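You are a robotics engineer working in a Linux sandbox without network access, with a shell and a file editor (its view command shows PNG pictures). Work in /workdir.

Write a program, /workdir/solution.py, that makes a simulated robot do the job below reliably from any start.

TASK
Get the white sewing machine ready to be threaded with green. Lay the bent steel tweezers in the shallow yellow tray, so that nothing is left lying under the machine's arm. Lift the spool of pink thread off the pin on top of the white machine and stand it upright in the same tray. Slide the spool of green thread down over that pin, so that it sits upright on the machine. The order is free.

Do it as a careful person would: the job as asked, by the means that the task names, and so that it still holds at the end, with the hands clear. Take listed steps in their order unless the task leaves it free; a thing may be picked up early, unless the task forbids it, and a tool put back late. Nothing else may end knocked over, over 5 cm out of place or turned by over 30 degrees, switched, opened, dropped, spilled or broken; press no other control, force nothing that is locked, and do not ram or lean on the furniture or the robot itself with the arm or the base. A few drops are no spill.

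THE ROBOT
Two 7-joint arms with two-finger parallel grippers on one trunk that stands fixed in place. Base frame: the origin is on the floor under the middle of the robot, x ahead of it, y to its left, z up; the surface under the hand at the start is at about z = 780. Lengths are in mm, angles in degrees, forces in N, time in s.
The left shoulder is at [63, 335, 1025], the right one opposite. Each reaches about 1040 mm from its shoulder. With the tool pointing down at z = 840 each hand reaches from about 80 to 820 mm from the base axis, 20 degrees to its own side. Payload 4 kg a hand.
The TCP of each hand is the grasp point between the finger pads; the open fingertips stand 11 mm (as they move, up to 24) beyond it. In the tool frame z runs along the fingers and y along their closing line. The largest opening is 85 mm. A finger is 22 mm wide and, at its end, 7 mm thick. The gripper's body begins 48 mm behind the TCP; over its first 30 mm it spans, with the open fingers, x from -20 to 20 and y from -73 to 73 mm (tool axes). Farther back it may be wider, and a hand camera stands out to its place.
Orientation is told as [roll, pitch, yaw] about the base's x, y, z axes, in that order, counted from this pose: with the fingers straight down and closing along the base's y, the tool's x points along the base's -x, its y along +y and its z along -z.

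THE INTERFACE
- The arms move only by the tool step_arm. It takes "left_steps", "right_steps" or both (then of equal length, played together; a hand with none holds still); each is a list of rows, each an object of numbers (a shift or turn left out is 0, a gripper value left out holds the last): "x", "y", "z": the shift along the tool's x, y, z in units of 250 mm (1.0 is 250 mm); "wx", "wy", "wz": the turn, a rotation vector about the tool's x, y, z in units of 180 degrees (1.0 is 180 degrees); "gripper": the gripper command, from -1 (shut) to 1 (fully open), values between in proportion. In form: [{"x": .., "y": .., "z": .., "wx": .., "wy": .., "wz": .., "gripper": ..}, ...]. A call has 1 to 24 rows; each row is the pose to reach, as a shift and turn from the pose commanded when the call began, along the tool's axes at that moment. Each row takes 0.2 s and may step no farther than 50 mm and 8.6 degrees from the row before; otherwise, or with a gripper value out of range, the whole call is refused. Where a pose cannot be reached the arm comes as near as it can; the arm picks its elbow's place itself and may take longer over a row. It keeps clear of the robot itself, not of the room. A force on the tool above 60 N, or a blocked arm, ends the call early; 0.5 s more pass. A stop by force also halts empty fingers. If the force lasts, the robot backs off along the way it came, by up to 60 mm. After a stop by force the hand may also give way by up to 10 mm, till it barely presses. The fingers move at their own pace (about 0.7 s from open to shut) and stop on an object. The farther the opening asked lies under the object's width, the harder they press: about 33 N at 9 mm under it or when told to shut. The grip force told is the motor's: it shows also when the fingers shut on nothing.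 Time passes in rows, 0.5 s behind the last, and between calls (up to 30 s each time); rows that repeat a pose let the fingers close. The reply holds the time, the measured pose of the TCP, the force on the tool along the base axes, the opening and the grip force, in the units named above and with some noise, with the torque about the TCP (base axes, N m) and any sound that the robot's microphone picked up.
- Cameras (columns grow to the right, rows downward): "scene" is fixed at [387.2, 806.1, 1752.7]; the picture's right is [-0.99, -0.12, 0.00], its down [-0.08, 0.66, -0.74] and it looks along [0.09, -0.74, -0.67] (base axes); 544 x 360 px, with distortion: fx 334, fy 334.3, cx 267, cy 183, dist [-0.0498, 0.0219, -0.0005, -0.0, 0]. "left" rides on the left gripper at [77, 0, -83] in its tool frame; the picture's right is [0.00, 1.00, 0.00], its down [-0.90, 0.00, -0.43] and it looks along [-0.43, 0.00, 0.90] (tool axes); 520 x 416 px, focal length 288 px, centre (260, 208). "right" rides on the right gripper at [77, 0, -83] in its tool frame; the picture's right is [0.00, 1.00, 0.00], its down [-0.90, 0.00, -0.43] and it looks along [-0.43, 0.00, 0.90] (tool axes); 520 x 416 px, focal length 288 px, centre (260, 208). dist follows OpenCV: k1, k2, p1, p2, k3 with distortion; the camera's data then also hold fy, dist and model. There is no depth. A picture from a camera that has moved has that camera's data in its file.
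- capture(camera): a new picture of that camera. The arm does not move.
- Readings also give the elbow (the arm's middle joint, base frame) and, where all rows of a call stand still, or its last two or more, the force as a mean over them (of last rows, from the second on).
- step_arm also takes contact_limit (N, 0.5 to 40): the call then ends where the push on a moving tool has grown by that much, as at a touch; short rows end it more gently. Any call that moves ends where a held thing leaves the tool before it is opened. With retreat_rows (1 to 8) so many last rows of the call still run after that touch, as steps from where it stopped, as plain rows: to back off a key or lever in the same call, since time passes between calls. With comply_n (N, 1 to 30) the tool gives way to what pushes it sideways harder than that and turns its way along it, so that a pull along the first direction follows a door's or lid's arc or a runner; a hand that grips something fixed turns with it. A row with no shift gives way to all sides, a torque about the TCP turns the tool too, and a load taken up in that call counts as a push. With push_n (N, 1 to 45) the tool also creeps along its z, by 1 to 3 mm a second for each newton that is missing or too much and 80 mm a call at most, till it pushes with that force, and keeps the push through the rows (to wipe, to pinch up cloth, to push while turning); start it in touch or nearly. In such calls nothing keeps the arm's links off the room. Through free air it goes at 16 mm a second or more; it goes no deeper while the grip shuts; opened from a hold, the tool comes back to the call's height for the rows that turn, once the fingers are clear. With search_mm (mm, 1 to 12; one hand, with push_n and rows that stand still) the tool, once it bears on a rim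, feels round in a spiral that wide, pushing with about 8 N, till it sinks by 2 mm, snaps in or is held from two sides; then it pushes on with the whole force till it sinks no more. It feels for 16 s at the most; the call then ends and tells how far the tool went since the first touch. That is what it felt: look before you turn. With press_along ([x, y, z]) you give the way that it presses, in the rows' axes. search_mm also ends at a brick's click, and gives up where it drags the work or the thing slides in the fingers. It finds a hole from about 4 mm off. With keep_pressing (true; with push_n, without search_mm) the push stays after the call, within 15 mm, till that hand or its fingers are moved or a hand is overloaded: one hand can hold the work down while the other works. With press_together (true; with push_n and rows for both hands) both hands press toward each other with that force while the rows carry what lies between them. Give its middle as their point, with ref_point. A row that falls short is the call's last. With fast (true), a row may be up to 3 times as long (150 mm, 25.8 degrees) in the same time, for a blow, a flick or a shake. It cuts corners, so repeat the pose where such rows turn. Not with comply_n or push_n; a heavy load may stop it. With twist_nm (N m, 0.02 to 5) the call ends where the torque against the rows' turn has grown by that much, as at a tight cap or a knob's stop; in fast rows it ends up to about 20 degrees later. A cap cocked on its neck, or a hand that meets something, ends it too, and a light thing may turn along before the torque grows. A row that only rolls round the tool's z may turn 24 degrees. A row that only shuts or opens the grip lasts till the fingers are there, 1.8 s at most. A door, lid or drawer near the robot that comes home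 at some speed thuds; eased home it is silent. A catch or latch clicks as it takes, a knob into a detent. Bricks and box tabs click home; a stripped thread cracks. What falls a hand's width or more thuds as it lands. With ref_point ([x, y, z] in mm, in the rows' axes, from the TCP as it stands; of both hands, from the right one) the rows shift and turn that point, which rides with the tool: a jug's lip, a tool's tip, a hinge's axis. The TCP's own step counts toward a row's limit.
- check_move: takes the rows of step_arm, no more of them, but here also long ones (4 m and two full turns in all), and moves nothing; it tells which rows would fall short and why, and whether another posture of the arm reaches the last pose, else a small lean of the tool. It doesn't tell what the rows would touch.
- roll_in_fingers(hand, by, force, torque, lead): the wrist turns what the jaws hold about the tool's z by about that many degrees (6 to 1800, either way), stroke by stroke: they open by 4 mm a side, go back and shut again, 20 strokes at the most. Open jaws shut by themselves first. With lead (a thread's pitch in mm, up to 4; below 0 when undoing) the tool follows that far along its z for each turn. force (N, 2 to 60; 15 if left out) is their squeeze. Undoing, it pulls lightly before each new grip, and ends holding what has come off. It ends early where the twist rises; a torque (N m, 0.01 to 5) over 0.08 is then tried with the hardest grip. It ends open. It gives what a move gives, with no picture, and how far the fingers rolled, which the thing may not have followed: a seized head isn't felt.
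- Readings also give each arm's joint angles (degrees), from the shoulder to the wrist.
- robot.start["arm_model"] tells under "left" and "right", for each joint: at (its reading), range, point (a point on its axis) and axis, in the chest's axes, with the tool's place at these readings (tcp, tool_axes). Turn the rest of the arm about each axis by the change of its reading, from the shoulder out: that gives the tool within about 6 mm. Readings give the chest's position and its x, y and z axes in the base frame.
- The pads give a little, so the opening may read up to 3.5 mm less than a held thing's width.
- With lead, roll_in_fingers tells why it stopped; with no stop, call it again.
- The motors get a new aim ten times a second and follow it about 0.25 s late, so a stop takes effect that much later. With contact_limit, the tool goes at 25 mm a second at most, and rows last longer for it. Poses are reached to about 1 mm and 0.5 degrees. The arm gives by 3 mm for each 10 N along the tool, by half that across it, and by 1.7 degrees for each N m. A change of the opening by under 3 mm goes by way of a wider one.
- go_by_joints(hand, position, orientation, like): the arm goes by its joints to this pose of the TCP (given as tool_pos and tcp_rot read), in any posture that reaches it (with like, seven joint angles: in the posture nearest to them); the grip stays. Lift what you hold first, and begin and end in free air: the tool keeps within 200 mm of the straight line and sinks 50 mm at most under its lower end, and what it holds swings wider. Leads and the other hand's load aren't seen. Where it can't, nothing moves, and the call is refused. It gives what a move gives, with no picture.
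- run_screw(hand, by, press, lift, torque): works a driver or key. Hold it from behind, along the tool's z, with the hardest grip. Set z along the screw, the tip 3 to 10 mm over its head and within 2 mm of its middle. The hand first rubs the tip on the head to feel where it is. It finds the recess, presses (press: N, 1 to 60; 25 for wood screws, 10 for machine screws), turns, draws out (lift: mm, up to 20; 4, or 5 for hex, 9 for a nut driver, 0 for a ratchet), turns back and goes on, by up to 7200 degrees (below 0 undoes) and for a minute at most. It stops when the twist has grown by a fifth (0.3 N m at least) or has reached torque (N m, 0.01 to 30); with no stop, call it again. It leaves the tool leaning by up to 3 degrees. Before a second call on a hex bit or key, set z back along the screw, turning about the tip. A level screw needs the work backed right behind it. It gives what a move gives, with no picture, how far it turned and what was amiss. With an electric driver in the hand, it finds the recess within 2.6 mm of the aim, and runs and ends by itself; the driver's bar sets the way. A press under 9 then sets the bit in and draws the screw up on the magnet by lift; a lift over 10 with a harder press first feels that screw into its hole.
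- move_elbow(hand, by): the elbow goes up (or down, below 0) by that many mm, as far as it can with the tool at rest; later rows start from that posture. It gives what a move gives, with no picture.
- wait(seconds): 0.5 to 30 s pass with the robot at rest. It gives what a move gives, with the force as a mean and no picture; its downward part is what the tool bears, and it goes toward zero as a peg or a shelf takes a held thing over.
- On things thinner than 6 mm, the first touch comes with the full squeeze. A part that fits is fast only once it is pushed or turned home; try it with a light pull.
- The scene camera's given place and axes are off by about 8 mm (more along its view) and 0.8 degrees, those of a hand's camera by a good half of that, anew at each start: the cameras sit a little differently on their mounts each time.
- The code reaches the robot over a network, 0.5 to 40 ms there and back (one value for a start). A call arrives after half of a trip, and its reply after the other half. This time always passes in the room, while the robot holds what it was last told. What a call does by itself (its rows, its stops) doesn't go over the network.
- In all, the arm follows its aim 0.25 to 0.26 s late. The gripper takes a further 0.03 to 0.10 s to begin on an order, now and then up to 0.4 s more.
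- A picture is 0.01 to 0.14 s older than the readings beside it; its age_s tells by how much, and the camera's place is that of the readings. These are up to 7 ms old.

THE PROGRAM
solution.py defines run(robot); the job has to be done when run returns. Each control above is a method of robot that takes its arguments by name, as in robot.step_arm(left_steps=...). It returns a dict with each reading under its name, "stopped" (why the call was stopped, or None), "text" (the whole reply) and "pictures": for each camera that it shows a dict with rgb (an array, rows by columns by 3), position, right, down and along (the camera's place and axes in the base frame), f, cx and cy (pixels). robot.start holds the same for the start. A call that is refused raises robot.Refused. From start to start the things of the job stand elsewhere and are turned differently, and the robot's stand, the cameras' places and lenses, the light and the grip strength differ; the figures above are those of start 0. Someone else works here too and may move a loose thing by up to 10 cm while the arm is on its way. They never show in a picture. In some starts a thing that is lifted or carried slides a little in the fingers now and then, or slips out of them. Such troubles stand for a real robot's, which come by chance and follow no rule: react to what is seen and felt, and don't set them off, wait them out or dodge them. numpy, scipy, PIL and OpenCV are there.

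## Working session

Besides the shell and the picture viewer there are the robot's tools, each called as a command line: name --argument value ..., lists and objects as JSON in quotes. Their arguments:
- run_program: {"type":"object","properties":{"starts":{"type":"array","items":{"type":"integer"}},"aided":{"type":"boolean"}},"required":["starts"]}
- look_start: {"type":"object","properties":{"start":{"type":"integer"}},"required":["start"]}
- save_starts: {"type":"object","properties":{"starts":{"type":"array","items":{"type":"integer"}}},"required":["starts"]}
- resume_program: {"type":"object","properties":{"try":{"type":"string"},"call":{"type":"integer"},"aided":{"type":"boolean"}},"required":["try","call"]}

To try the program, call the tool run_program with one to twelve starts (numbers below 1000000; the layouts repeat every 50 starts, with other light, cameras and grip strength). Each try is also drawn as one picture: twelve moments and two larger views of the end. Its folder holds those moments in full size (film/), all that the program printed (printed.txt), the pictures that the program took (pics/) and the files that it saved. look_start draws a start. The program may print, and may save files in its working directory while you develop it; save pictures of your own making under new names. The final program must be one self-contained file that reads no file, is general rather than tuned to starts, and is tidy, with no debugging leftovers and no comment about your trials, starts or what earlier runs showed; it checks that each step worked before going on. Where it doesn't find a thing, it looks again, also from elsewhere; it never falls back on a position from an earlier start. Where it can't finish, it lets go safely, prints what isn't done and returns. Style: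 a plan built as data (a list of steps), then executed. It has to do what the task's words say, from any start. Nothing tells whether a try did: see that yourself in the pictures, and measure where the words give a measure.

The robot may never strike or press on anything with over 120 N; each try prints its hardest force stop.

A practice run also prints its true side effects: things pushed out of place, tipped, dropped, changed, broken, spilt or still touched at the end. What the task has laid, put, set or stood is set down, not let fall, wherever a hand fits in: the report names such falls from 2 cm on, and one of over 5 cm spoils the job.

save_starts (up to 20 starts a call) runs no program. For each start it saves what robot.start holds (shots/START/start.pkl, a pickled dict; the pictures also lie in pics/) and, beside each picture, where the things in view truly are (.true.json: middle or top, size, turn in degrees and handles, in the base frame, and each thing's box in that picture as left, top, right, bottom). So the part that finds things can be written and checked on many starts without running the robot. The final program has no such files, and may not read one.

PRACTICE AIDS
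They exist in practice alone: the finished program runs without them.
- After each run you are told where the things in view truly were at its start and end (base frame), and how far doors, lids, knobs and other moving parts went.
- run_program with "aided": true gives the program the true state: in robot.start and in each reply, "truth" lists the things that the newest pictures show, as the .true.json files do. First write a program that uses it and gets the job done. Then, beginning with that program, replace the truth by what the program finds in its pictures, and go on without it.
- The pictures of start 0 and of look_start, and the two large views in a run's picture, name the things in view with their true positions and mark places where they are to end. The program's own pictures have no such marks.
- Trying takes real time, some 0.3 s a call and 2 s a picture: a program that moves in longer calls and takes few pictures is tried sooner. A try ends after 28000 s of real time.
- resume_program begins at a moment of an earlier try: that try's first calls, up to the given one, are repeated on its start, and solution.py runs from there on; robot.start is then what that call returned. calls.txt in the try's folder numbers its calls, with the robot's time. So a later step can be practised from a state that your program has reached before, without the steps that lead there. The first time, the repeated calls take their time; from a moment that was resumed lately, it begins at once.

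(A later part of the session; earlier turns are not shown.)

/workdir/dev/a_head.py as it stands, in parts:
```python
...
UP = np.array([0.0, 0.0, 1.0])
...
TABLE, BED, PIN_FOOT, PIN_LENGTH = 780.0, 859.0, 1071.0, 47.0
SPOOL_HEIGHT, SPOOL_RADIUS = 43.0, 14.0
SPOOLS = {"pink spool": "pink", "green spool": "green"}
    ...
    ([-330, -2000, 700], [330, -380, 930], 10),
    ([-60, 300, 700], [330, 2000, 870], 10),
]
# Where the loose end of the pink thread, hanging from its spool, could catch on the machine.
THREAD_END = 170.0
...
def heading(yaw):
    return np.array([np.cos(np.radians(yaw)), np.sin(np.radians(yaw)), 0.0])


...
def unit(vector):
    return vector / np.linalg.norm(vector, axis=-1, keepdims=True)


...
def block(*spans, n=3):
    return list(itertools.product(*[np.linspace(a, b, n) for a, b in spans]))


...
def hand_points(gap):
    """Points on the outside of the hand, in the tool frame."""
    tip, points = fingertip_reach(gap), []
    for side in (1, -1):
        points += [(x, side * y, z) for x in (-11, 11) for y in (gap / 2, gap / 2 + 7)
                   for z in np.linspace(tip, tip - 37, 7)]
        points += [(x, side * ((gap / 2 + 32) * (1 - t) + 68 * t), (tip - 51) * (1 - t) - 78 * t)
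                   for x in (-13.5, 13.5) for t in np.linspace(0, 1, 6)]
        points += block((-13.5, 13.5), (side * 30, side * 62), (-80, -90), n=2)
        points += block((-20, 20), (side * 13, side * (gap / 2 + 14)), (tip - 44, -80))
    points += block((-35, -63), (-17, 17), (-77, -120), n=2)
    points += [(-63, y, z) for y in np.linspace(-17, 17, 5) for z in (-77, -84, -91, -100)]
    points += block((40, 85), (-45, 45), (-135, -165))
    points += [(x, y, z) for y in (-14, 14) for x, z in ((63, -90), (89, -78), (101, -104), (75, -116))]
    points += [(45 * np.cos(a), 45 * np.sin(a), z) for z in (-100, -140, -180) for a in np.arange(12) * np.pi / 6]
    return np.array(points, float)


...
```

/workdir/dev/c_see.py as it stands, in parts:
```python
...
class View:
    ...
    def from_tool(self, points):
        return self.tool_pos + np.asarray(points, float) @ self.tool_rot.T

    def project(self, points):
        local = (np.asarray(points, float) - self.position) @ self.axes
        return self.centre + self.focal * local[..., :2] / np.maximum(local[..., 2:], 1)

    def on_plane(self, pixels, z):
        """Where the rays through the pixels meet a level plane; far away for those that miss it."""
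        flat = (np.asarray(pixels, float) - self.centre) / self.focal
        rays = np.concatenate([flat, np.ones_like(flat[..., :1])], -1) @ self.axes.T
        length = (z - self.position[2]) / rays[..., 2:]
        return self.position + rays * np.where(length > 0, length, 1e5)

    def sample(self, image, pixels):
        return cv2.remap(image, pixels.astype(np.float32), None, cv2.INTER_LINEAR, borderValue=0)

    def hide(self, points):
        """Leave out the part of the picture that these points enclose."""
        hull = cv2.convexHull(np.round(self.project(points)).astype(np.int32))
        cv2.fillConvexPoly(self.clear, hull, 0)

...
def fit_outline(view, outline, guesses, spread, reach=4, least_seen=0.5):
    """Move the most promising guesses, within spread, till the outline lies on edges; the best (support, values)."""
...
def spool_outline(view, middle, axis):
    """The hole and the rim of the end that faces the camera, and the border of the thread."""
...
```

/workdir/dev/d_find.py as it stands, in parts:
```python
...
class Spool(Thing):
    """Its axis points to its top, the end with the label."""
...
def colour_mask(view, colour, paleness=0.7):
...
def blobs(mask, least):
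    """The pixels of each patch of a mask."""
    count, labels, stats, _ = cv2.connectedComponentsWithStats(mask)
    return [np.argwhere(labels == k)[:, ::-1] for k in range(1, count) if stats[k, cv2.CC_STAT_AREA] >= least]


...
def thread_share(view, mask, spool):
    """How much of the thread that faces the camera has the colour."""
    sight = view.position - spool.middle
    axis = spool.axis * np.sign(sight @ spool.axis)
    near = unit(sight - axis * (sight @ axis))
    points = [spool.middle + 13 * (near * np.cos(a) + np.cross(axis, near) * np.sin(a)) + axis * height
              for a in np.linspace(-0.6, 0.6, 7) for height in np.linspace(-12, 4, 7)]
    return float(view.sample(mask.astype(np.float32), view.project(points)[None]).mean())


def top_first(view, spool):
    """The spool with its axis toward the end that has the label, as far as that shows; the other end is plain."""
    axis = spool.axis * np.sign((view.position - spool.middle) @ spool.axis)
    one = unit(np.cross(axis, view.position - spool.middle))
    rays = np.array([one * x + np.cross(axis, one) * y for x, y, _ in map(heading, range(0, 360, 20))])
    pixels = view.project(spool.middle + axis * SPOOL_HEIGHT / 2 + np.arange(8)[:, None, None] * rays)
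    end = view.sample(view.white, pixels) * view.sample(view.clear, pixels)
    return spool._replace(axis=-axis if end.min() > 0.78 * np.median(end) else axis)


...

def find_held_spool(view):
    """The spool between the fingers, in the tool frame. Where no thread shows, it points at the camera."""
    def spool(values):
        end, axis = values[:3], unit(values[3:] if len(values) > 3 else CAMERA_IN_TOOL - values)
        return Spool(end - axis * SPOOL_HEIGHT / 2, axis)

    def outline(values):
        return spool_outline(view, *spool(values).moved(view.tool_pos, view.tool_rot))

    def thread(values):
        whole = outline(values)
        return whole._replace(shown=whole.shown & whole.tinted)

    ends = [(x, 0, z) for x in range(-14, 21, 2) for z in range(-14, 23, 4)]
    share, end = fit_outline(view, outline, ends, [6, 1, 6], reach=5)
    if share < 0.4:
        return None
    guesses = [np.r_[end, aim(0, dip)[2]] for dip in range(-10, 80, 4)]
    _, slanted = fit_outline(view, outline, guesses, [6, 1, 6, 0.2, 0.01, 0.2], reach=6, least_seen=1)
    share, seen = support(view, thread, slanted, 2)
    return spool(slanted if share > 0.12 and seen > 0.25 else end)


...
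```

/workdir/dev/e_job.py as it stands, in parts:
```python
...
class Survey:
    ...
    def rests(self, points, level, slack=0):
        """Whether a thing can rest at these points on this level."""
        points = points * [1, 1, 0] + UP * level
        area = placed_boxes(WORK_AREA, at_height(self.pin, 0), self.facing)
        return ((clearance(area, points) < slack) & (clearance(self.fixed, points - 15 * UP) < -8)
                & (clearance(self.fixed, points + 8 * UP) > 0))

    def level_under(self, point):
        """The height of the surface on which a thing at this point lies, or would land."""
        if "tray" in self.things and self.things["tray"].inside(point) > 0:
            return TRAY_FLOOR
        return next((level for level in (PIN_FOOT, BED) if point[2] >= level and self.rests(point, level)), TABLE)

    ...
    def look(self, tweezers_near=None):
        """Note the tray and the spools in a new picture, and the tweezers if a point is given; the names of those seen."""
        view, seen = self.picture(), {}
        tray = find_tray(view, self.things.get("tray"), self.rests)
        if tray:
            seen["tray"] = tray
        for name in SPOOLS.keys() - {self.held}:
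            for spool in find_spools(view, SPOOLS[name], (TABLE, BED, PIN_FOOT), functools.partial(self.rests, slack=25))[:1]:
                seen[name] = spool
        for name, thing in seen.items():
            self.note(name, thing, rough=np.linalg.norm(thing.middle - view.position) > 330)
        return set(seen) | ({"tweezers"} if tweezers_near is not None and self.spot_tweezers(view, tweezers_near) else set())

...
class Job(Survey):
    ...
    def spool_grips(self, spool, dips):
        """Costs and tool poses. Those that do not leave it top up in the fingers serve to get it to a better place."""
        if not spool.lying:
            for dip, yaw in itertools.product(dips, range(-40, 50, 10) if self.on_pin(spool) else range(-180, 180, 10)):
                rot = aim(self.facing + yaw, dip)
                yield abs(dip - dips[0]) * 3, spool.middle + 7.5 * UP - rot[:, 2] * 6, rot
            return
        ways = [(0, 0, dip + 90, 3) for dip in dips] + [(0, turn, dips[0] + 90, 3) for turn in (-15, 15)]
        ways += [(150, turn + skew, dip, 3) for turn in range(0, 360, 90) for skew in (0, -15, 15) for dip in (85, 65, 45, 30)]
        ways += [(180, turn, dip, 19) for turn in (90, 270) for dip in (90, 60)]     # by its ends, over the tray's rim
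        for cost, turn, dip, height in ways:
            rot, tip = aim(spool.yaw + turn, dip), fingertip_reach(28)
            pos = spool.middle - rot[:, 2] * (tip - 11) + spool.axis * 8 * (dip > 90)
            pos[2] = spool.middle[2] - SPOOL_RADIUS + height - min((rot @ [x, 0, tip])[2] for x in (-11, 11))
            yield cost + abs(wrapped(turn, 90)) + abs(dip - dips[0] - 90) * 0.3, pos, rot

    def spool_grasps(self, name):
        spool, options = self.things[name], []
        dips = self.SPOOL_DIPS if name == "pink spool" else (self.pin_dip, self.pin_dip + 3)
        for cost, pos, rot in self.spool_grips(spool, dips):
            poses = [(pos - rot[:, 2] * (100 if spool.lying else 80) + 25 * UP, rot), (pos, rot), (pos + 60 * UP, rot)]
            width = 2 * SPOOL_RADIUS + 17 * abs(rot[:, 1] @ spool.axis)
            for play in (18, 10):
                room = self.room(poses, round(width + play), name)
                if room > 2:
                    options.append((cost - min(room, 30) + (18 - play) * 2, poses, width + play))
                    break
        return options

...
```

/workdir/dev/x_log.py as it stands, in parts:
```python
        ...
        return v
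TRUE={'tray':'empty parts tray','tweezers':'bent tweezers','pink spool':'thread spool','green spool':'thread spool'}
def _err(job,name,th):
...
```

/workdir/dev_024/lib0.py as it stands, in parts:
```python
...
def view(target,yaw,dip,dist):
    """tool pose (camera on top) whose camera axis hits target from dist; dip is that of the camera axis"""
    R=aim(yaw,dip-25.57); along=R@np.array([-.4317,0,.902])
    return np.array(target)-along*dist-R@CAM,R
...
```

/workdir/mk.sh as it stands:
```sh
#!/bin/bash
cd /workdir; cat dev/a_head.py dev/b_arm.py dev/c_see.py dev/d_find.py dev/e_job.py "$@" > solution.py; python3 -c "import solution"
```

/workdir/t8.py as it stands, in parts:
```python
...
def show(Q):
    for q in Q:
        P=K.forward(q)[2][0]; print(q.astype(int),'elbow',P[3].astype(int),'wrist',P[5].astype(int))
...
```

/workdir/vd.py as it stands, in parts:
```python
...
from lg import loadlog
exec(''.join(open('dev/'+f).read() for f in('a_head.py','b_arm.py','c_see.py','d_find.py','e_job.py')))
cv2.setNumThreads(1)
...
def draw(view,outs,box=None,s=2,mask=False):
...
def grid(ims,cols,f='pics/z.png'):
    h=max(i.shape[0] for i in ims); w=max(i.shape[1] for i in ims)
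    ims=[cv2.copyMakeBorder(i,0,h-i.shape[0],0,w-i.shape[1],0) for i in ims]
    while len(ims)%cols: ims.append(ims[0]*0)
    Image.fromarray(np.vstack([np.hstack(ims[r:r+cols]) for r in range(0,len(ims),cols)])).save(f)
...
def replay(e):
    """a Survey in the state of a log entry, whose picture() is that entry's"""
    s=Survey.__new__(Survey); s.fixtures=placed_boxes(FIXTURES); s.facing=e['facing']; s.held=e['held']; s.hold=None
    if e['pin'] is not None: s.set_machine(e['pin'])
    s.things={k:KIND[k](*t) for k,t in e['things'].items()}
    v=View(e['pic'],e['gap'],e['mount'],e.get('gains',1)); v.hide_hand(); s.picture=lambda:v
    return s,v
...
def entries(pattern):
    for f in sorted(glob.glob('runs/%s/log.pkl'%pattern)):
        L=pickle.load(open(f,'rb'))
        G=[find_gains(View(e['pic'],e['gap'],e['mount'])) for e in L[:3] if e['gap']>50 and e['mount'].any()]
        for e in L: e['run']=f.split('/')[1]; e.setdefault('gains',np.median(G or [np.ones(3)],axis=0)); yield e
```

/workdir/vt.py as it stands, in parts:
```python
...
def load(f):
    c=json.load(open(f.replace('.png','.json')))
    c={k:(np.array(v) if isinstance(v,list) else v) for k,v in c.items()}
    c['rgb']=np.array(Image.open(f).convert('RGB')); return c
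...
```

View /workdir/pics/z.png

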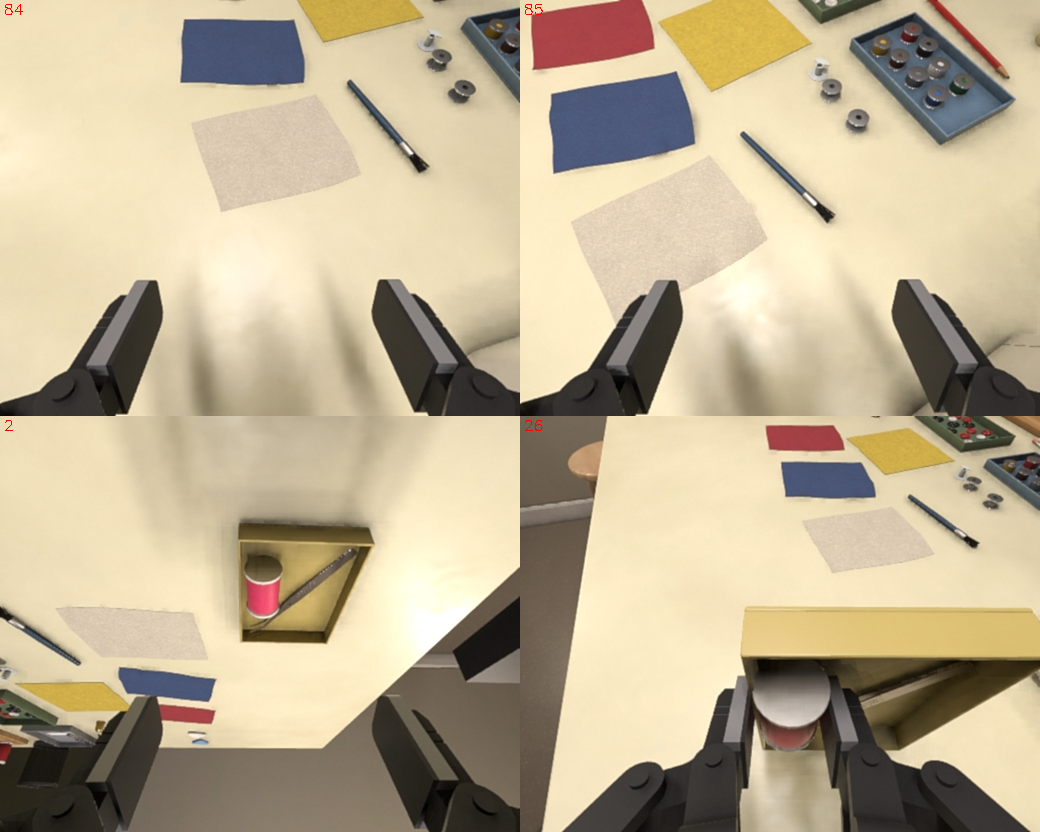

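```bash
cd /workdir; cat > tv20.py <<'P'
from vd import *
E=list(entries('044_start114'))
s,v=replay(E[85]); print('brush',v.on_plane([[222,133],[310,220]],784)-s.pin)
ims=[]
for i in (2,7,25,1):
    e=E[i]; s,v=replay(e)
    T=[o for o in e['truth'] if o['name']=='thread spool']; o=min(T,key=lambda o:np.linalg.norm(np.array(o.get('centre') or o['top'])-[548,160,796]))
    print(i,o)
    mask=colour_mask(v,'pink')
    for pixels in blobs(mask,8):
        level=TABLE
        places = [v.on_plane(pixels.mean(axis=0), level + height) for height in (14, 0, 7, 21)]
        pixel = np.linalg.norm(places[0] - v.position) / v.focal
        if np.linalg.norm(places[0][:2]-[548,160])>60: continue
        standing = [np.r_[place[:2], level + SPOOL_HEIGHT / 2, UP] for place in places]
        lying = [np.r_[places[0] + heading(yaw) * shift, heading(yaw)] for yaw in range(0, 180, 15) for shift in (-4, 0, 4)]
        out=lambda x: spool_outline(v, x[:3], x[3:])
        for g,sp in ((standing, [10, 10, 0.3, 0, 0, 0]), (lying, [10, 10, 0.5, 0.3, 0.3, 0]),([np.r_[o['centre'],heading(-87)]],[10, 10, 0.5, 0.3, 0.3, 0])):
            sh,val=fit_outline(v,out,g,sp,reach=4+2//pixel); print('  ',round(sh,2),val,thread_share(v,mask,Spool(val[:3],unit(val[3:]))))
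            p=v.project(np.array(o['centre'])).astype(int); oo=out(val)
            ims.append(draw(v,[oo.pixels[oo.shown]],(p[0]-40,p[1]-40,80,80),3))
grid(ims,6)
P
python3 tv20.py
```

```text
brush [[ -84.62  534.48 -287.  ]
 [ -61.68  418.97 -287.  ]]
2 {'name': 'thread spool', 'centre': [547.0, 163.0, 797.0], 'size': [28.0, 28.0, 43.0], 'yaw': 3.0, 'tilt': 90, 'foot_top_z': [777.0, 816.0]}
   0.38 [547.13 170.17 801.48   0.     0.     1.  ] 0.46962690353393555
   0.53 [546.07 180.14 794.     1.     0.02   0.  ] 0.8696189522743225
   0.62 [547.28 164.03 796.72   0.04  -1.     0.  ] 1.0
7 {'name': 'thread spool', 'centre': [547.0, 163.0, 797.0], 'size': [28.0, 28.0, 43.0], 'yaw': 3.0, 'tilt': 90, 'foot_top_z': [777.0, 816.0]}
   0.39 [546.69 177.95 801.48   0.     0.     1.  ] 0.8472177982330322
   0.5 [544.65 180.58 793.99   1.     0.02   0.  ] 0.8338847160339355
   0.61 [547.21 164.48 796.75   0.04  -1.     0.  ] 1.0
25 {'name': 'thread spool', 'centre': [547.0, 163.0, 797.0], 'size': [28.0, 28.0, 43.0], 'yaw': 3.0, 'tilt': 90, 'foot_top_z': [777.0, 816.0]}
   0.36 [546.81 170.92 801.49   0.     0.     1.  ] 0.5071946978569031
   0.67 [546.9  167.46 793.83  -0.05   1.     0.  ] 1.0
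   0.62 [547.18 164.05 796.73   0.05  -1.     0.  ] 1.0
1 {'name': 'thread spool', 'centre': [547.0, 163.0, 797.0], 'size': [28.0, 28.0, 43.0], 'yaw': 3.0, 'tilt': 90, 'foot_top_z': [777.0, 816.0]}
   0.32 [545.79 174.66 801.55   0.     0.     1.  ] 1.0
   0.67 [546.58 166.06 793.81  -0.04   0.98   0.  ] 1.0
   0.64 [545.96 163.8  796.78   0.04  -1.     0.  ] 1.0
```

View /workdir/pics/z.png

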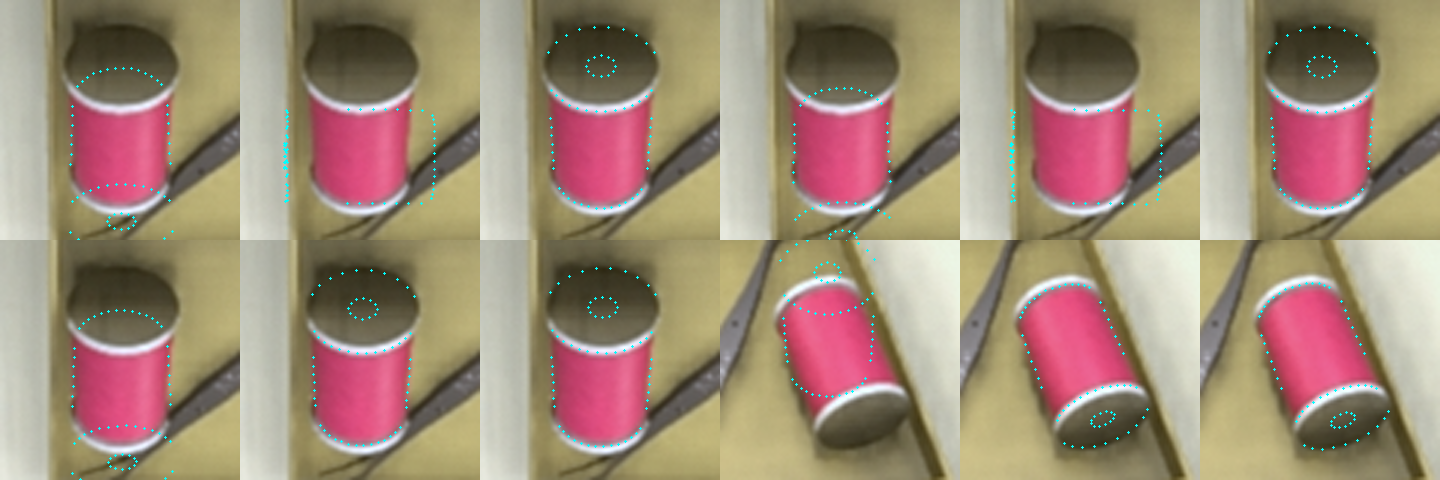

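```bash
cd /workdir; cp -r dev dev_044; python3 - <<'P'
import re
f='dev/d_find.py'; s=open(f).read()
a=s.index('def top_first'); b=s.index('def find_held_spool')
s=s[:a]+'''def hole_depth(view, end, axis):
    """How much darker than its surroundings the middle of a spool's end is; None where that end does not show."""
    sight = unit(view.position - end)
    one = unit(np.cross(axis, sight))
    ring = np.array([one * x + np.cross(axis, one) * y for x, y, _ in map(heading, range(0, 360, 30))])
    centres = end + np.vstack([ring * radius for radius in (0, 1.5, 3)])[:, None]
    hole, label = (view.project(centres + ring * radius) for radius in (1.5, 6.5))
    if sight @ axis < 0.3 or view.sample(view.clear, hole).min() < 0.99:
        return None
    return 1 - ((view.sample(view.white, hole).mean(axis=1) + 5) / (np.percentile(view.sample(view.white, label), 25, axis=1) + 5)).min()


def top_first(view, spool, expected):
    """The spool with its axis toward the end that has the hole; the expected way where no end shows."""
    axis = spool.axis * np.sign((view.position - spool.middle) @ spool.axis)
    depth = hole_depth(view, spool.middle + axis * SPOOL_HEIGHT / 2, axis)
    return spool._replace(axis=axis if (axis @ expected >= 0 if depth is None else depth > 0.2) else -axis)


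def find_spools(view, colour, levels, rests, expected=UP):
    """Spools of a colour that stand or lie on one of the levels, best first; rests(point, level) says where they can."""
    mask, found = colour_mask(view, colour), []
    for pixels, level in itertools.product(blobs(mask, 8), levels):
        places = [view.on_plane(pixels.mean(axis=0), level + height) for height in (14, 0, 7, 21)]
        pixel = np.linalg.norm(places[0] - view.position) / view.focal
        if not rests(places[0], level) or not 50 < len(pixels) * pixel ** 2 < 2600:
            continue
        starts = [([np.r_[place[:2], level + SPOOL_HEIGHT / 2, UP] for place in places], [10, 10, 0.3, 0, 0, 0])]
        starts += [([np.r_[places[0] + heading(yaw + turn) * shift, heading(yaw + turn)] for turn in (0, 15, 30, 45)
                     for shift in (-4, 0, 4)], [10, 10, 0.5, 0.3, 0.3, 0]) for yaw in (0, 60, 120)]
        for guesses, spread in starts:
            share, values = fit_outline(view, lambda v: spool_outline(view, v[:3], v[3:]), guesses, spread, 4 + 2 // pixel)
            spool = Spool(values[:3], unit(values[3:]))
            thread = thread_share(view, mask, spool)
            if min(share, thread) > 0.5:
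                found.append((share + thread / 2, spool if level == PIN_FOOT else top_first(view, spool, expected)))
    return [spool for _, spool in sorted(found, key=lambda item: -item[0])]


'''+s[b:]
open(f,'w').write(s)
f='dev/e_job.py'; s=open(f).read()
s=s.replace('''            for spool in find_spools(view, SPOOLS[name], (TABLE, BED, PIN_FOOT), functools.partial(self.rests, slack=25))[:1]:
                seen[name] = spool
''','''            rests, expected = functools.partial(self.rests, slack=25), self.things[name].axis if name in self.things else UP
            for spool in find_spools(view, SPOOLS[name], (TABLE, BED, PIN_FOOT), rests, expected)[:1]:
                seen[name] = spool
''')
open(f,'w').write(s)
P
cat tv19.py; ls runs/*/log.pkl | wc -l; ls runs/*/log.pkl | cut -d/ -f2 | cut -c1-3 | uniq -c
```

```text
"""all finders on all logged pictures, with and without white balance"""
from vd import *
import sys,collections
TRUE={'tray':'empty parts tray','tweezers':'bent tweezers','pink spool':'thread spool','green spool':'thread spool'}
C=collections.Counter(); runs=sorted({r.split('/')[1] for p in sys.argv[2:] for r in glob.glob('runs/%s/log.pkl'%p)})[int(sys.argv[1])::2]
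for run in runs:
  for e in list(entries(run))[:24]:
    if 'near' not in e or e['held'] or not e['mount'].any(): continue
    res=[]
    for g in (1,e['gains']):
        s,v=replay(dict(e,gains=g)); s.note=lambda n,t,rough:s.things.__setitem__(n,t)
        if 'tray' not in s.things and e['near'] is not None: break
        seen=s.look(e['near']); r={}
        for n in seen:
            T=[np.array(o.get('centre') or o['top']) for o in e['truth'] if o['name']==TRUE[n]]
            r[n]=min([np.linalg.norm((s.things[n].middle-t)[:2]) for t in T],default=-1)
        res.append(r)
    if len(res)<2: continue
    for n in res[0].keys()|res[1].keys():
        a,b=res[0].get(n),res[1].get(n); C[n,a is not None,b is not None]+=1
        if (b is None or b>12 or (a is not None and b>a+3)): print(run,e['tag'],n,a and round(a,1),b and round(b,1),flush=True)
  if int(sys.argv[1])>=0 and np.abs(e['gains']-1).max()>.06: print(run,'gains',e['gains'])
print(sorted(C.items()))
65
      1 010
      1 011
      1 012
      1 013
      1 014
      1 015
      1 016
      1 017
      1 018
      6 019
      1 020
      1 021
      4 022
      4 023
      6 024
      2 025
     10 027
     10 031
     11 036
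      1 044
```

```bash
cd /workdir; cat > tv21.py <<'P'
"""new find_spools on all logs: errors, state and hole depth"""
from vd import *
import sys,collections,time
runs=sorted({r.split('/')[1] for p in sys.argv[2:] for r in glob.glob('runs/%s/log.pkl'%p)})[int(sys.argv[1])::2]
OLD={}; exec(''.join(open('dev_044/'+f).read() for f in('a_head.py','b_arm.py','c_see.py','d_find.py')),OLD)
R=[]
for run in runs:
  for e in entries(run):
    if 'near' not in e or not e['mount'].any() or e['pin'] is None: continue
    s,v=replay(e); T=[o for o in e['truth'] if o['name']=='thread spool']
    if e['held']: v.hide(v.from_tool(np.array(block((-30,30),(-16,16),(-20,45),n=2))))
    for n,c in SPOOLS.items():
        if n==e['held']: continue
        rests=functools.partial(s.rests,slack=25); t=time.time()
        F=find_spools(v,c,(TABLE,BED,PIN_FOOT),rests)[:1]; t=time.time()-t
        G=OLD['find_spools'](v,c,(TABLE,BED,PIN_FOOT),rests)[:1]
        r=dict(run=run,tag=e['tag'],c=c,t=t,new=F and tuple(F[0]),old=G and tuple(G[0]))
        if (F or G) and T:
            sp=(F or G)[0]; o=min(T,key=lambda o:np.linalg.norm(sp.middle-(o.get('centre') or o['top']))); r['truth']=o
            ax=sp.axis*np.sign((v.position-sp.middle)@sp.axis); r['depth']=hole_depth(v,sp.middle+ax*21.5,ax); r['dist']=np.linalg.norm(v.position-sp.middle); r['cos']=unit(v.position-sp.middle)@ax
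            p=v.project(sp.middle).astype(int); r['crop']=draw(v,[],(p[0]-32,p[1]-32,64,64),2) if abs(p[0]-260)<400 and abs(p[1]-208)<400 else None
        R.append(r)
pickle.dump(R,open('tv21_%s.pkl'%sys.argv[1],'wb'))
P
export OMP_NUM_THREADS=1 OPENBLAS_NUM_THREADS=1; time (python3 tv21.py 0 '02[2-7]*' '03*' '044*' & python3 tv21.py 1 '02[2-7]*' '03*' '044*'; wait)
```

```text
Still running in the background as job /tmp/bash_jobs.1000/f4a47915f8e8 (pid 9478).
```

```bash
cd /workdir; python3 - <<'P'
f='dev/e_job.py'; s=open(f).read()
s=s.replace('''            pos[2] = spool.middle[2] - SPOOL_RADIUS + height - min(''','''            pos[2] = self.level_under(spool.middle) + height - min(''')
s=s.replace('''            for play in (18, 10):
                room = self.room(poses, round(width + play), name)
                if room > 2:
''','''            for play in (18, 10):
                room = self.room(poses, round(width + play), name)
                # Nothing else, such as the tray's wall, may stand between the open fingers.
                if room > 2 and all(self.room([(pos, rot)], round(width + part), name) for part in range(0, play, 3)):
''')
open(f,'w').write(s)
f='dev/a_head.py'; s=open(f).read()
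s=s.replace('''                   for z in np.linspace(tip, tip - 37, 7)]
''','''                   for z in np.linspace(tip, tip - 37, 7)]
        points += [(x, side * y, tip) for x in (-4, 4) for y in (gap / 2, gap / 2 + 7)]
''')
s=s.replace('''    ([-60, 300, 700], [330, 2000, 870], 10),
''','''    ([-60, 300, 700], [330, 2000, 870], 10),
    ([-105, 400, 700], [330, 2000, 792], 2),
''')
open(f,'w').write(s)
P
cat tm.py
```

```text
"""planner test on the kinematics-only mock; things are taken from the truth"""
import sys,time,os,numpy as np
os.environ['OMP_NUM_THREADS']='1'
from mock import Mock
src=''.join(open('dev/'+f).read() for f in('a_head.py','b_arm.py','c_see.py','d_find.py','e_job.py')); exec(src)
np.set_printoptions(precision=1,suppress=True,linewidth=200)
V=os.environ.get('V')
def picture(s): return None
def look(s,near=None): return {'tray','pink spool','green spool','tweezers'}
def find_machine(s):
    T=s.robot.start['truth']; pin=np.array([o['top'] for o in T if 'pin' in o['name']][0]); s.arm.travel([(0,[(s.OVERVIEW,aim(0,22))])]); s.set_machine(pin)
    assert s.face(s.from_pin(-95,85,1050),12,43,270)
    g=[o['centre'] for o in T if o['name']=='thread spool' and o['centre'][2]<900][0]
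    s.things={'pink spool':Spool(pin+UP*21.5,UP),'green spool':Spool(np.array(g),UP),'tray':Tray(s.from_pin(-332,385,782),heading(90)),'tweezers':Tweezers(s.from_pin(-34,130,863),heading(62))}
    MOD(s)
def MOD(s): pass
def lower(s,pos,rot=None,force=2): s.arm.line(pos,rot); return 0
_shut=Job.shut_on
def shut_on(s,name,t,*w): s.take(name,t.relative_to(*s.arm.measured())); s.robot.gap['right']=1.5 if name=='tweezers' else 27.+15*abs(s.hold.axis[1]); s.arm.rest()
_app=Job.approach
def approach(s,plan,target=None):
    t=time.time(); r=_app(s,plan,target); R=r[1][-1][1]
    print(' %s y%d d%d c%d'%((target or '-')[:4],yaw_of(np.cross(UP,R[:,1])),np.degrees(np.arctan2(-R[2,2],R[2,0])),r[0])+(' %.0fs'%(time.time()-t) if V else ''),end=';'); return r
_rel=Job.release
def release(s,gap):
    n=s.held; _rel(s,gap); t=s.things[n]
    s.things[n]=t._replace(middle=at_height(t.middle,786),axis=heading(t.yaw)) if n=='tweezers' else t._replace(axis=UP) if not t.lying else Spool(at_height(t.middle,794),heading(t.yaw))
Job.release=release
_draw=Job.draw_tweezers_out
def draw_tweezers_out(s):
    o=s.approach(s.tweezers_drags,'tweezers'); d=o[1][3][0]-o[1][2][0]; t=s.things['tweezers']; R=o[1][2][1]
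    hook=o[1][2][0]+R@[-11,0,24]; a=(hook-t.middle)@t.axis; print(' DRAG',end='')
    if abs(a)<20: s.things['tweezers']=t._replace(middle=t.middle+d*.8)
    else:
        far=t.along(-np.sign(a)*35)[0]; ax=unit(t.along(a)[0]+d*.8-far); s.things['tweezers']=Tweezers(far+ax*35,ax)
Job.draw_tweezers_out=draw_tweezers_out
Survey.picture=picture; Survey.look=look; Survey.find_machine=find_machine; Job.lower=lower; Job.shut_on=shut_on; Job.approach=approach
if __name__=='__main__':
  for n in map(int,sys.argv[1:]):
    m=Mock(n,Kinematics); t=time.time(); print(n,end=''); run(m); print('   sim',round(m.t),'cpu',round(time.time()-t,1),len(m.bad),m.bad[:1],m.bad[-1:])
```

```bash
cd /workdir; cat /tmp/bash_jobs.1000/f4a47915f8e8/stderr | tail -8; cat > tv22.py <<'P'
from vd import *
import collections
R=pickle.load(open('tv21_0.pkl','rb'))+pickle.load(open('tv21_1.pkl','rb'))
print(len(R),'mean t',np.mean([r['t'] for r in R]))
C=collections.Counter(); ims=[]; D=collections.defaultdict(list)
def st(t): return '-' if not t else 'U' if t[1][2]>.9 else 'I' if t[1][2]<-.9 else 'L'
for r in R:
    o=r.get('truth'); tt='?' if not o else 'U' if o['tilt']<20 else 'I' if o['tilt']>160 else 'L'
    err=lambda t: np.linalg.norm((t[0]-(o.get('centre') or o['top']))[:2]) if t and o else -1
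    k=(tt,st(r['old']),st(r['new'])); C[k]+=1
    if r['new'] and o and r['new'][0][2]<1000 and r['depth'] is not None: D[tt].append(r['depth'])
    odd=(o and (st(r['new'])!=tt or err(r['new'])>12 or (r['old'] and err(r['new'])>err(r['old'])+2))) or (not o and (r['new'] or r['old']))
    if odd:
        print(len(ims),r['run'],r['tag'],r['c'],k,'err %.0f %.0f'%(err(r['old']),err(r['new'])),o and ('depth',r['depth'] and round(float(r['depth']),2),'dist %d cos %.2f'%(r['dist'],r['cos'])))
        if r.get('crop') is not None: im=r['crop'].copy(); cv2.putText(im,str(len(ims)),(2,12),0,.45,(255,0,0),1); ims.append(im)
print(sorted(C.items()))
for k,d in D.items(): print(k,len(d),np.percentile(d,[0,1,5,50,100]) if k=='U' else np.sort(d))
if ims: grid(ims,10)
P
python3 tv22.py
```

```text
real	11m8.812s
user	18m44.212s
sys	0m5.719s
2297 mean t 0.31645939347014307
0 022_start13 31 pink ('U', 'L', 'L') err 10 10 ('depth', None, 'dist 433 cos 0.00')
1 022_start13 36 pink ('U', 'U', 'U') err 14 14 ('depth', None, 'dist 553 cos 0.38')
2 022_start13 37 pink ('U', 'I', 'I') err 4 4 ('depth', 0.1, 'dist 486 cos 0.37')
3 022_start8 20 pink ('U', 'U', 'U') err 21 21 ('depth', None, 'dist 529 cos 0.36')
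4 022_start8 22 pink ('U', 'I', 'I') err 5 5 ('depth', 0.13, 'dist 618 cos 0.52')
5 022_start8 26 pink ('U', 'I', 'I') err 5 5 ('depth', 0.14, 'dist 618 cos 0.52')
6 022_start8 32 green ('I', 'U', 'U') err 0 0 ('depth', 0.38, 'dist 249 cos 0.70')
7 022_start8 35 green ('I', 'U', 'U') err 1 1 ('depth', 0.46, 'dist 247 cos 0.70')
8 031_start12 15 pink ('U', '-', 'U') err -1 26 ('depth', None, 'dist 554 cos 0.37')
9 031_start12 16 pink ('U', 'U', 'U') err 14 14 ('depth', 0.43, 'dist 486 cos 0.38')
10 031_start12 18 pink ('U', 'U', 'U') err 14 14 ('depth', 0.44, 'dist 487 cos 0.38')
11 031_start19 14 pink ('U', 'L', 'U') err 11 14 ('depth', None, 'dist 526 cos 0.39')
12 031_start19 16 pink ('U', 'L', 'L') err 11 11 ('depth', None, 'dist 525 cos 0.03')
13 031_start19 17 pink ('U', 'U', 'U') err 19 19 ('depth', None, 'dist 539 cos 0.34')
14 031_start25 15 pink ('U', 'I', 'I') err 3 3 ('depth', 0.19, 'dist 488 cos 0.38')
15 031_start25 16 pink ('U', 'U', 'L') err 1 10 ('depth', None, 'dist 542 cos 0.02')
16 036_start121 15 pink ('U', 'U', 'U') err 14 14 ('depth', None, 'dist 566 cos 0.31')
17 036_start77 2 green ('U', 'I', 'I') err 13 13 ('depth', 0.17, 'dist 603 cos 0.52')
18 024_start5 19 pink ('U', 'U', 'U') err 12 12 ('depth', None, 'dist 559 cos 0.36')
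19 027_start11 15 pink ('U', 'U', 'U') err 17 17 ('depth', None, 'dist 518 cos 0.35')
20 027_start11 17 pink ('U', 'U', 'U') err 32 32 ('depth', None, 'dist 602 cos 0.30')
21 027_start15 18 pink ('U', 'U', 'U') err 18 18 ('depth', None, 'dist 483 cos 0.43')
22 027_start15 19 pink ('U', 'U', 'U') err 17 17 ('depth', 0.58, 'dist 428 cos 0.43')
23 027_start20 15 pink ('U', 'U', 'U') err 20 20 ('depth', None, 'dist 541 cos 0.33')
24 036_start155 14 pink ('U', 'U', 'U') err 19 19 ('depth', None, 'dist 571 cos 0.37')
25 036_start155 16 pink ('U', 'U', 'U') err 18 18 ('depth', None, 'dist 570 cos 0.37')
26 036_start155 17 pink ('U', 'U', 'U') err 25 25 ('depth', None, 'dist 560 cos 0.34')
27 036_start65 8 green ('U', 'U', 'U') err 13 13 ('depth', 0.25, 'dist 608 cos 0.52')
28 036_start65 29 green ('U', 'U', 'U') err 13 13 ('depth', 0.27, 'dist 609 cos 0.52')
29 036_start65 50 green ('U', 'U', 'U') err 13 13 ('depth', 0.28, 'dist 609 cos 0.52')
30 036_start65 71 green ('U', 'U', 'U') err 13 13 ('depth', 0.26, 'dist 609 cos 0.52')
31 036_start65 85 green ('U', 'U', 'U') err 12 12 ('depth', 0.28, 'dist 589 cos 0.53')
32 036_start65 92 green ('U', 'U', 'U') err 13 13 ('depth', 0.26, 'dist 609 cos 0.52')
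33 044_start114 9 pink ('L', 'L', 'L') err 17 17 ('depth', None, 'dist 241 cos 0.03')
34 044_start114 11 pink ('L', 'L', 'L') err 18 18 ('depth', None, 'dist 244 cos 0.03')
35 044_start114 15 pink ('L', 'L', 'L') err 18 18 ('depth', None, 'dist 243 cos 0.03')
36 044_start114 18 pink ('L', 'L', 'L') err 18 18 ('depth', None, 'dist 241 cos 0.03')
37 044_start114 20 pink ('L', 'L', 'L') err 18 18 ('depth', None, 'dist 243 cos 0.02')
38 044_start114 32 green ('U', 'I', 'I') err 3 3 ('depth', 0.16, 'dist 641 cos 0.49')
39 044_start114 34 green ('U', 'I', 'I') err 8 8 ('depth', 0.18, 'dist 675 cos 0.47')
40 044_start114 48 green ('U', 'I', 'I') err 3 3 ('depth', 0.15, 'dist 633 cos 0.50')
41 044_start114 50 green ('U', 'I', 'I') err 7 7 ('depth', 0.18, 'dist 674 cos 0.47')
[(('?', '-', '-'), 1479), (('I', 'U', 'U'), 2), (('L', '-', 'L'), 1), (('L', 'L', 'L'), 92), (('U', '-', 'U'), 1), (('U', 'I', 'I'), 9), (('U', 'I', 'U'), 4), (('U', 'L', 'L'), 2), (('U', 'L', 'U'), 1), (('U', 'U', 'L'), 1), (('U', 'U', 'U'), 705)]
U 479 [0.1  0.17 0.26 0.67 0.8 ]
L 61 [-0.25 -0.2  -0.2  -0.19 -0.19 -0.19 -0.18 -0.17 -0.17 -0.16 -0.12 -0.11 -0.11 -0.1  -0.1  -0.09 -0.09 -0.09 -0.09 -0.08 -0.08 -0.07 -0.07 -0.06  0.1   0.32  0.35  0.44
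  0.44  0.45  0.46  0.47  0.48  0.48  0.49  0.49  0.5   0.5   0.5   0.5   0.5   0.5   0.5   0.51  0.51  0.51  0.51  0.52  0.52  0.52  0.54  0.54  0.55  0.59  0.6   0.6
  0.61  0.62  0.64  0.74  0.76]
```

View /workdir/pics/z.png

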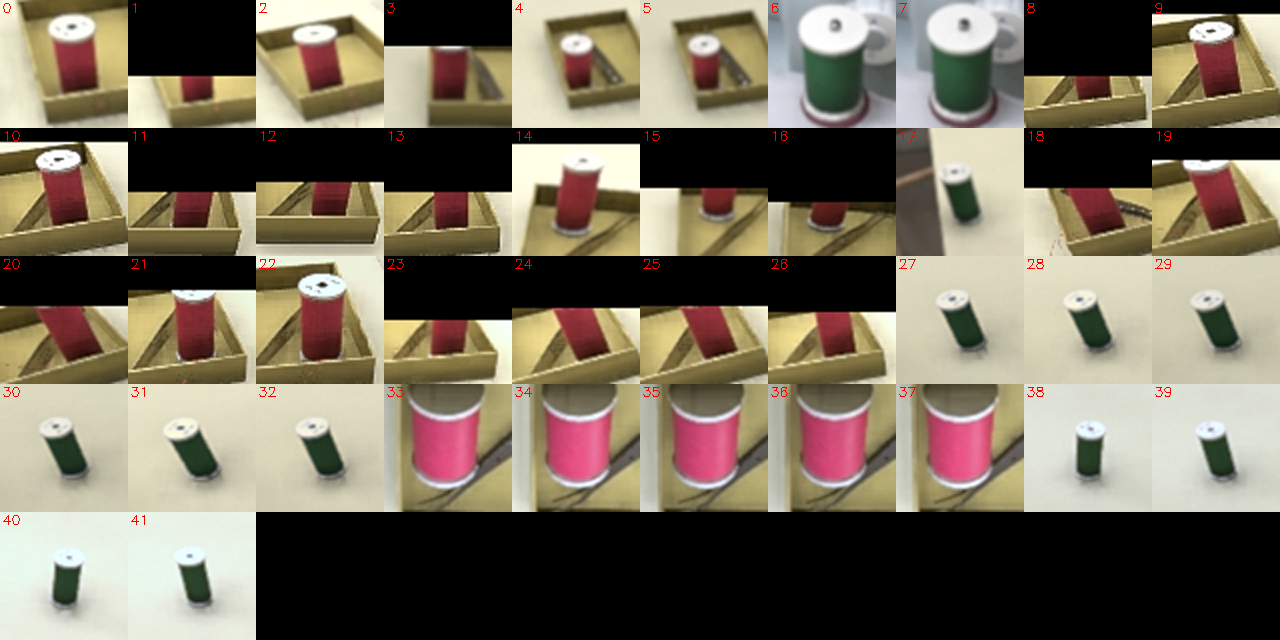

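```bash
cd /workdir; sed -i 's/for height in np.linspace(-12, 4, 7)\]/for height in np.linspace(-16, 16, 9)]/; s/found.append((share + thread \/ 2,/found.append((share + thread,/; s/else depth > 0.2) else/else depth > 0.15) else/' dev/d_find.py; cp tv21_0.pkl tv21_0a.pkl; cp tv21_1.pkl tv21_1a.pkl
python3 - <<'P'
s=open('/workdir/tv21.py').read()
s=s.replace("G=OLD['find_spools'](v,c,(TABLE,BED,PIN_FOOT),rests)[:1]","G=[PREV[run,e['tag'],c]] if PREV[run,e['tag'],c] else []; G=[Spool(*g) for g in G]")
s=s.replace("R=[]\n","R=[]; PREV={(r['run'],r['tag'],r['c']):r['old'] for k in '01' for r in pickle.load(open('tv21_%sa.pkl'%k,'rb'))}\n")
open('/workdir/tv21.py','w').write(s)
P
export OMP_NUM_THREADS=1 OPENBLAS_NUM_THREADS=1; time (python3 tv21.py 0 '02[2-7]*' '03*' '044*' & python3 tv21.py 1 '02[2-7]*' '03*' '044*'; wait); python3 tv22.py | awk '{ if ($0 ~ /dist [4-9][0-9][0-9]/) n++; else print } END {print n, "far ones"}'
```

```text
2297 mean t 0.29842153558743534
2 022_start13 51 pink ('U', 'U', '-') err 2 -1 ('depth', None, 'dist 314 cos 0.77')
3 022_start13 56 pink ('U', 'U', '-') err 2 -1 ('depth', None, 'dist 315 cos 0.77')
7 022_start8 32 green ('I', 'U', 'U') err 0 0 ('depth', 0.38, 'dist 249 cos 0.70')
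8 022_start8 35 green ('I', 'U', 'U') err 1 1 ('depth', 0.46, 'dist 247 cos 0.70')
41 036_start54 13 green ('U', 'U', '-') err 0 -1 ('depth', 0.6, 'dist 206 cos 0.97')
43 036_start65 17 green ('U', 'U', '-') err 3 -1 ('depth', 0.73, 'dist 322 cos 0.97')
46 036_start65 59 green ('U', 'U', '-') err 2 -1 ('depth', 0.74, 'dist 322 cos 0.97')
48 036_start65 80 green ('U', 'U', '-') err 2 -1 ('depth', 0.73, 'dist 322 cos 0.97')
51 036_start65 101 green ('U', 'U', '-') err 2 -1 ('depth', 0.74, 'dist 322 cos 0.97')
52 044_start114 9 pink ('L', 'L', 'L') err 17 17 ('depth', None, 'dist 241 cos 0.03')
53 044_start114 11 pink ('L', 'L', 'L') err 18 18 ('depth', None, 'dist 244 cos 0.03')
54 044_start114 15 pink ('L', 'L', 'L') err 18 18 ('depth', None, 'dist 243 cos 0.03')
55 044_start114 18 pink ('L', 'L', 'L') err 18 18 ('depth', None, 'dist 241 cos 0.03')
56 044_start114 20 pink ('L', 'L', 'L') err 18 18 ('depth', None, 'dist 243 cos 0.02')
[(('?', '-', '-'), 1480), (('I', 'U', 'U'), 2), (('L', '-', 'L'), 1), (('L', 'L', 'L'), 92), (('U', 'I', 'I'), 3), (('U', 'I', 'U'), 10), (('U', 'L', 'L'), 2), (('U', 'L', 'U'), 1), (('U', 'U', '-'), 25), (('U', 'U', 'L'), 3), (('U', 'U', 'U'), 678)]
U 479 [0.1  0.16 0.26 0.66 0.8 ]
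L 61 [-0.25 -0.2  -0.2  -0.19 -0.19 -0.19 -0.18 -0.17 -0.17 -0.16 -0.12 -0.11 -0.11 -0.1  -0.1  -0.1  -0.09 -0.09 -0.09 -0.08 -0.08 -0.07 -0.07 -0.06  0.1   0.32  0.35  0.44
  0.44  0.45  0.46  0.47  0.48  0.48  0.49  0.49  0.5   0.5   0.5   0.5   0.5   0.5   0.5   0.51  0.51  0.51  0.51  0.52  0.52  0.52  0.54  0.54  0.55  0.59  0.6   0.6
  0.61  0.62  0.65  0.74  0.76]
43 far ones
real	7m6.381s
user	11m52.327s
sys	0m4.823s
```

```bash
cd /workdir; sed -i 's/for height in np.linspace(-16, 16, 9)\]/for height in np.linspace(-12, 4, 7)]/' dev/d_find.py; cat > tv20.py <<'P'
from vd import *
E=list(entries('044_start114'))
ims=[]
for i in (9,11,2):
    e=E[i]; s,v=replay(e)
    T=[o for o in e['truth'] if o['name']=='thread spool']; o=min(T,key=lambda o:np.linalg.norm(np.array(o.get('centre') or o['top'])-[548,160,796]))
    mask=colour_mask(v,'pink')
    for pixels in blobs(mask,8):
        level=TABLE
        places = [v.on_plane(pixels.mean(axis=0), level + height) for height in (14, 0, 7, 21)]
        pixel = np.linalg.norm(places[0] - v.position) / v.focal
        if np.linalg.norm(places[0][:2]-[548,160])>60: continue
        print(i,places[0],o['centre'],len(pixels))
        out=lambda x: spool_outline(v, x[:3], x[3:])
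        for g in [[np.r_[places[0] + heading(yaw + turn) * shift, heading(yaw + turn)] for turn in (0, 15, 30, 45) for shift in (-4, 0, 4)] for yaw in (0,60,120)]+[[np.r_[o['centre'],heading(-87)]]]:
            sh,val=fit_outline(v,out,g,[10, 10, 0.5, 0.3, 0.3, 0],reach=4+2//pixel); print('  ',round(sh,2),val,thread_share(v,mask,Spool(val[:3],unit(val[3:]))))
            p=v.project(np.array(o['centre'])).astype(int); oo=out(val)
            ims.append(draw(v,[oo.pixels[oo.shown]],(p[0]-40,p[1]-40,80,80),3))
grid(ims,4)
P
python3 tv20.py
```

```text
9 [546.66 178.34 794.  ] [547.0, 163.0, 797.0] 887
   0.53 [544.61 180.31 793.98   1.     0.03   0.  ] 0.8367347121238708
   0.38 [548.15 174.77 793.76  -0.25   0.96   0.  ] 0.8413185477256775
   0.53 [544.61 180.32 793.98  -0.96  -0.03   0.  ] 0.8367347121238708
   0.6 [547.26 164.01 796.73   0.05  -1.     0.  ] 1.0
11 [546.55 179.12 794.  ] [547.0, 163.0, 797.0] 858
   0.54 [546.32 181.25 793.99   1.     0.02   0.  ] 0.9347098469734192
   0.34 [548.32 174.05 793.92  -0.25   0.97   0.  ] 0.8730069994926453
   0.55 [546.32 181.3  793.99  -0.96  -0.02   0.  ] 0.9316805005073547
   0.6 [547.24 164.42 796.74   0.04  -1.     0.  ] 1.0
2 [546.61 178.33 794.  ] [547.0, 163.0, 797.0] 887
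   0.53 [546.07 180.14 794.     1.     0.02   0.  ] 0.8696189522743225
   0.69 [547.08 167.38 793.8   -0.04   1.     0.  ] 1.0
   0.53 [546.08 180.43 794.01  -0.96  -0.02   0.  ] 0.8716517686843872
   0.62 [547.28 164.03 796.72   0.04  -1.     0.  ] 1.0
```

```bash
cd /workdir; sed -i 's/for shift in (-4, 0, 4)\], \[10/for shift in range(-12, 13, 4)], [10/' dev/d_find.py; grep -n "range(-12, 13, 4)" dev/d_find.py; export OMP_NUM_THREADS=1 OPENBLAS_NUM_THREADS=1; time (python3 tv21.py 0 '02[2-7]*' '03*' '044*' & python3 tv21.py 1 '02[2-7]*' '03*' '044*'; wait); python3 tv22.py | awk '{ if ($0 ~ /dist [4-9][0-9][0-9]/) n++; else print } END {print n, "far ones"}'
```

```text
146:                     for shift in range(-12, 13, 4)], [10, 10, 0.5, 0.3, 0.3, 0]) for yaw in (0, 60, 120)]
2297 mean t 0.31383470239253164
6 022_start8 32 green ('I', 'U', 'U') err 0 0 ('depth', 0.38, 'dist 249 cos 0.70')
7 022_start8 35 green ('I', 'U', 'U') err 1 1 ('depth', 0.46, 'dist 247 cos 0.70')
[(('?', '-', '-'), 1473), (('I', 'U', 'U'), 2), (('L', '-', 'L'), 7), (('L', 'L', 'L'), 92), (('U', '-', 'U'), 1), (('U', 'I', 'I'), 3), (('U', 'I', 'U'), 10), (('U', 'L', 'L'), 2), (('U', 'L', 'U'), 1), (('U', 'U', 'L'), 1), (('U', 'U', 'U'), 705)]
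U 479 [0.1  0.17 0.26 0.67 0.8 ]
L 72 [-0.25 -0.23 -0.22 -0.2  -0.2  -0.19 -0.19 -0.19 -0.19 -0.18 -0.18 -0.17 -0.17 -0.16 -0.15 -0.12 -0.12 -0.11 -0.11 -0.11 -0.1  -0.1  -0.1  -0.09 -0.09 -0.09 -0.08 -0.08
 -0.08 -0.08 -0.07 -0.07 -0.06  0.1   0.32  0.34  0.43  0.44  0.45  0.45  0.47  0.48  0.48  0.49  0.49  0.5   0.5   0.5   0.5   0.5   0.5   0.5   0.51  0.51  0.51  0.51
  0.52  0.52  0.52  0.54  0.54  0.55  0.59  0.6   0.61  0.61  0.61  0.64  0.72  0.74  0.76  0.78]
30 far ones
real	7m25.218s
user	12m26.955s
sys	0m4.715s
```

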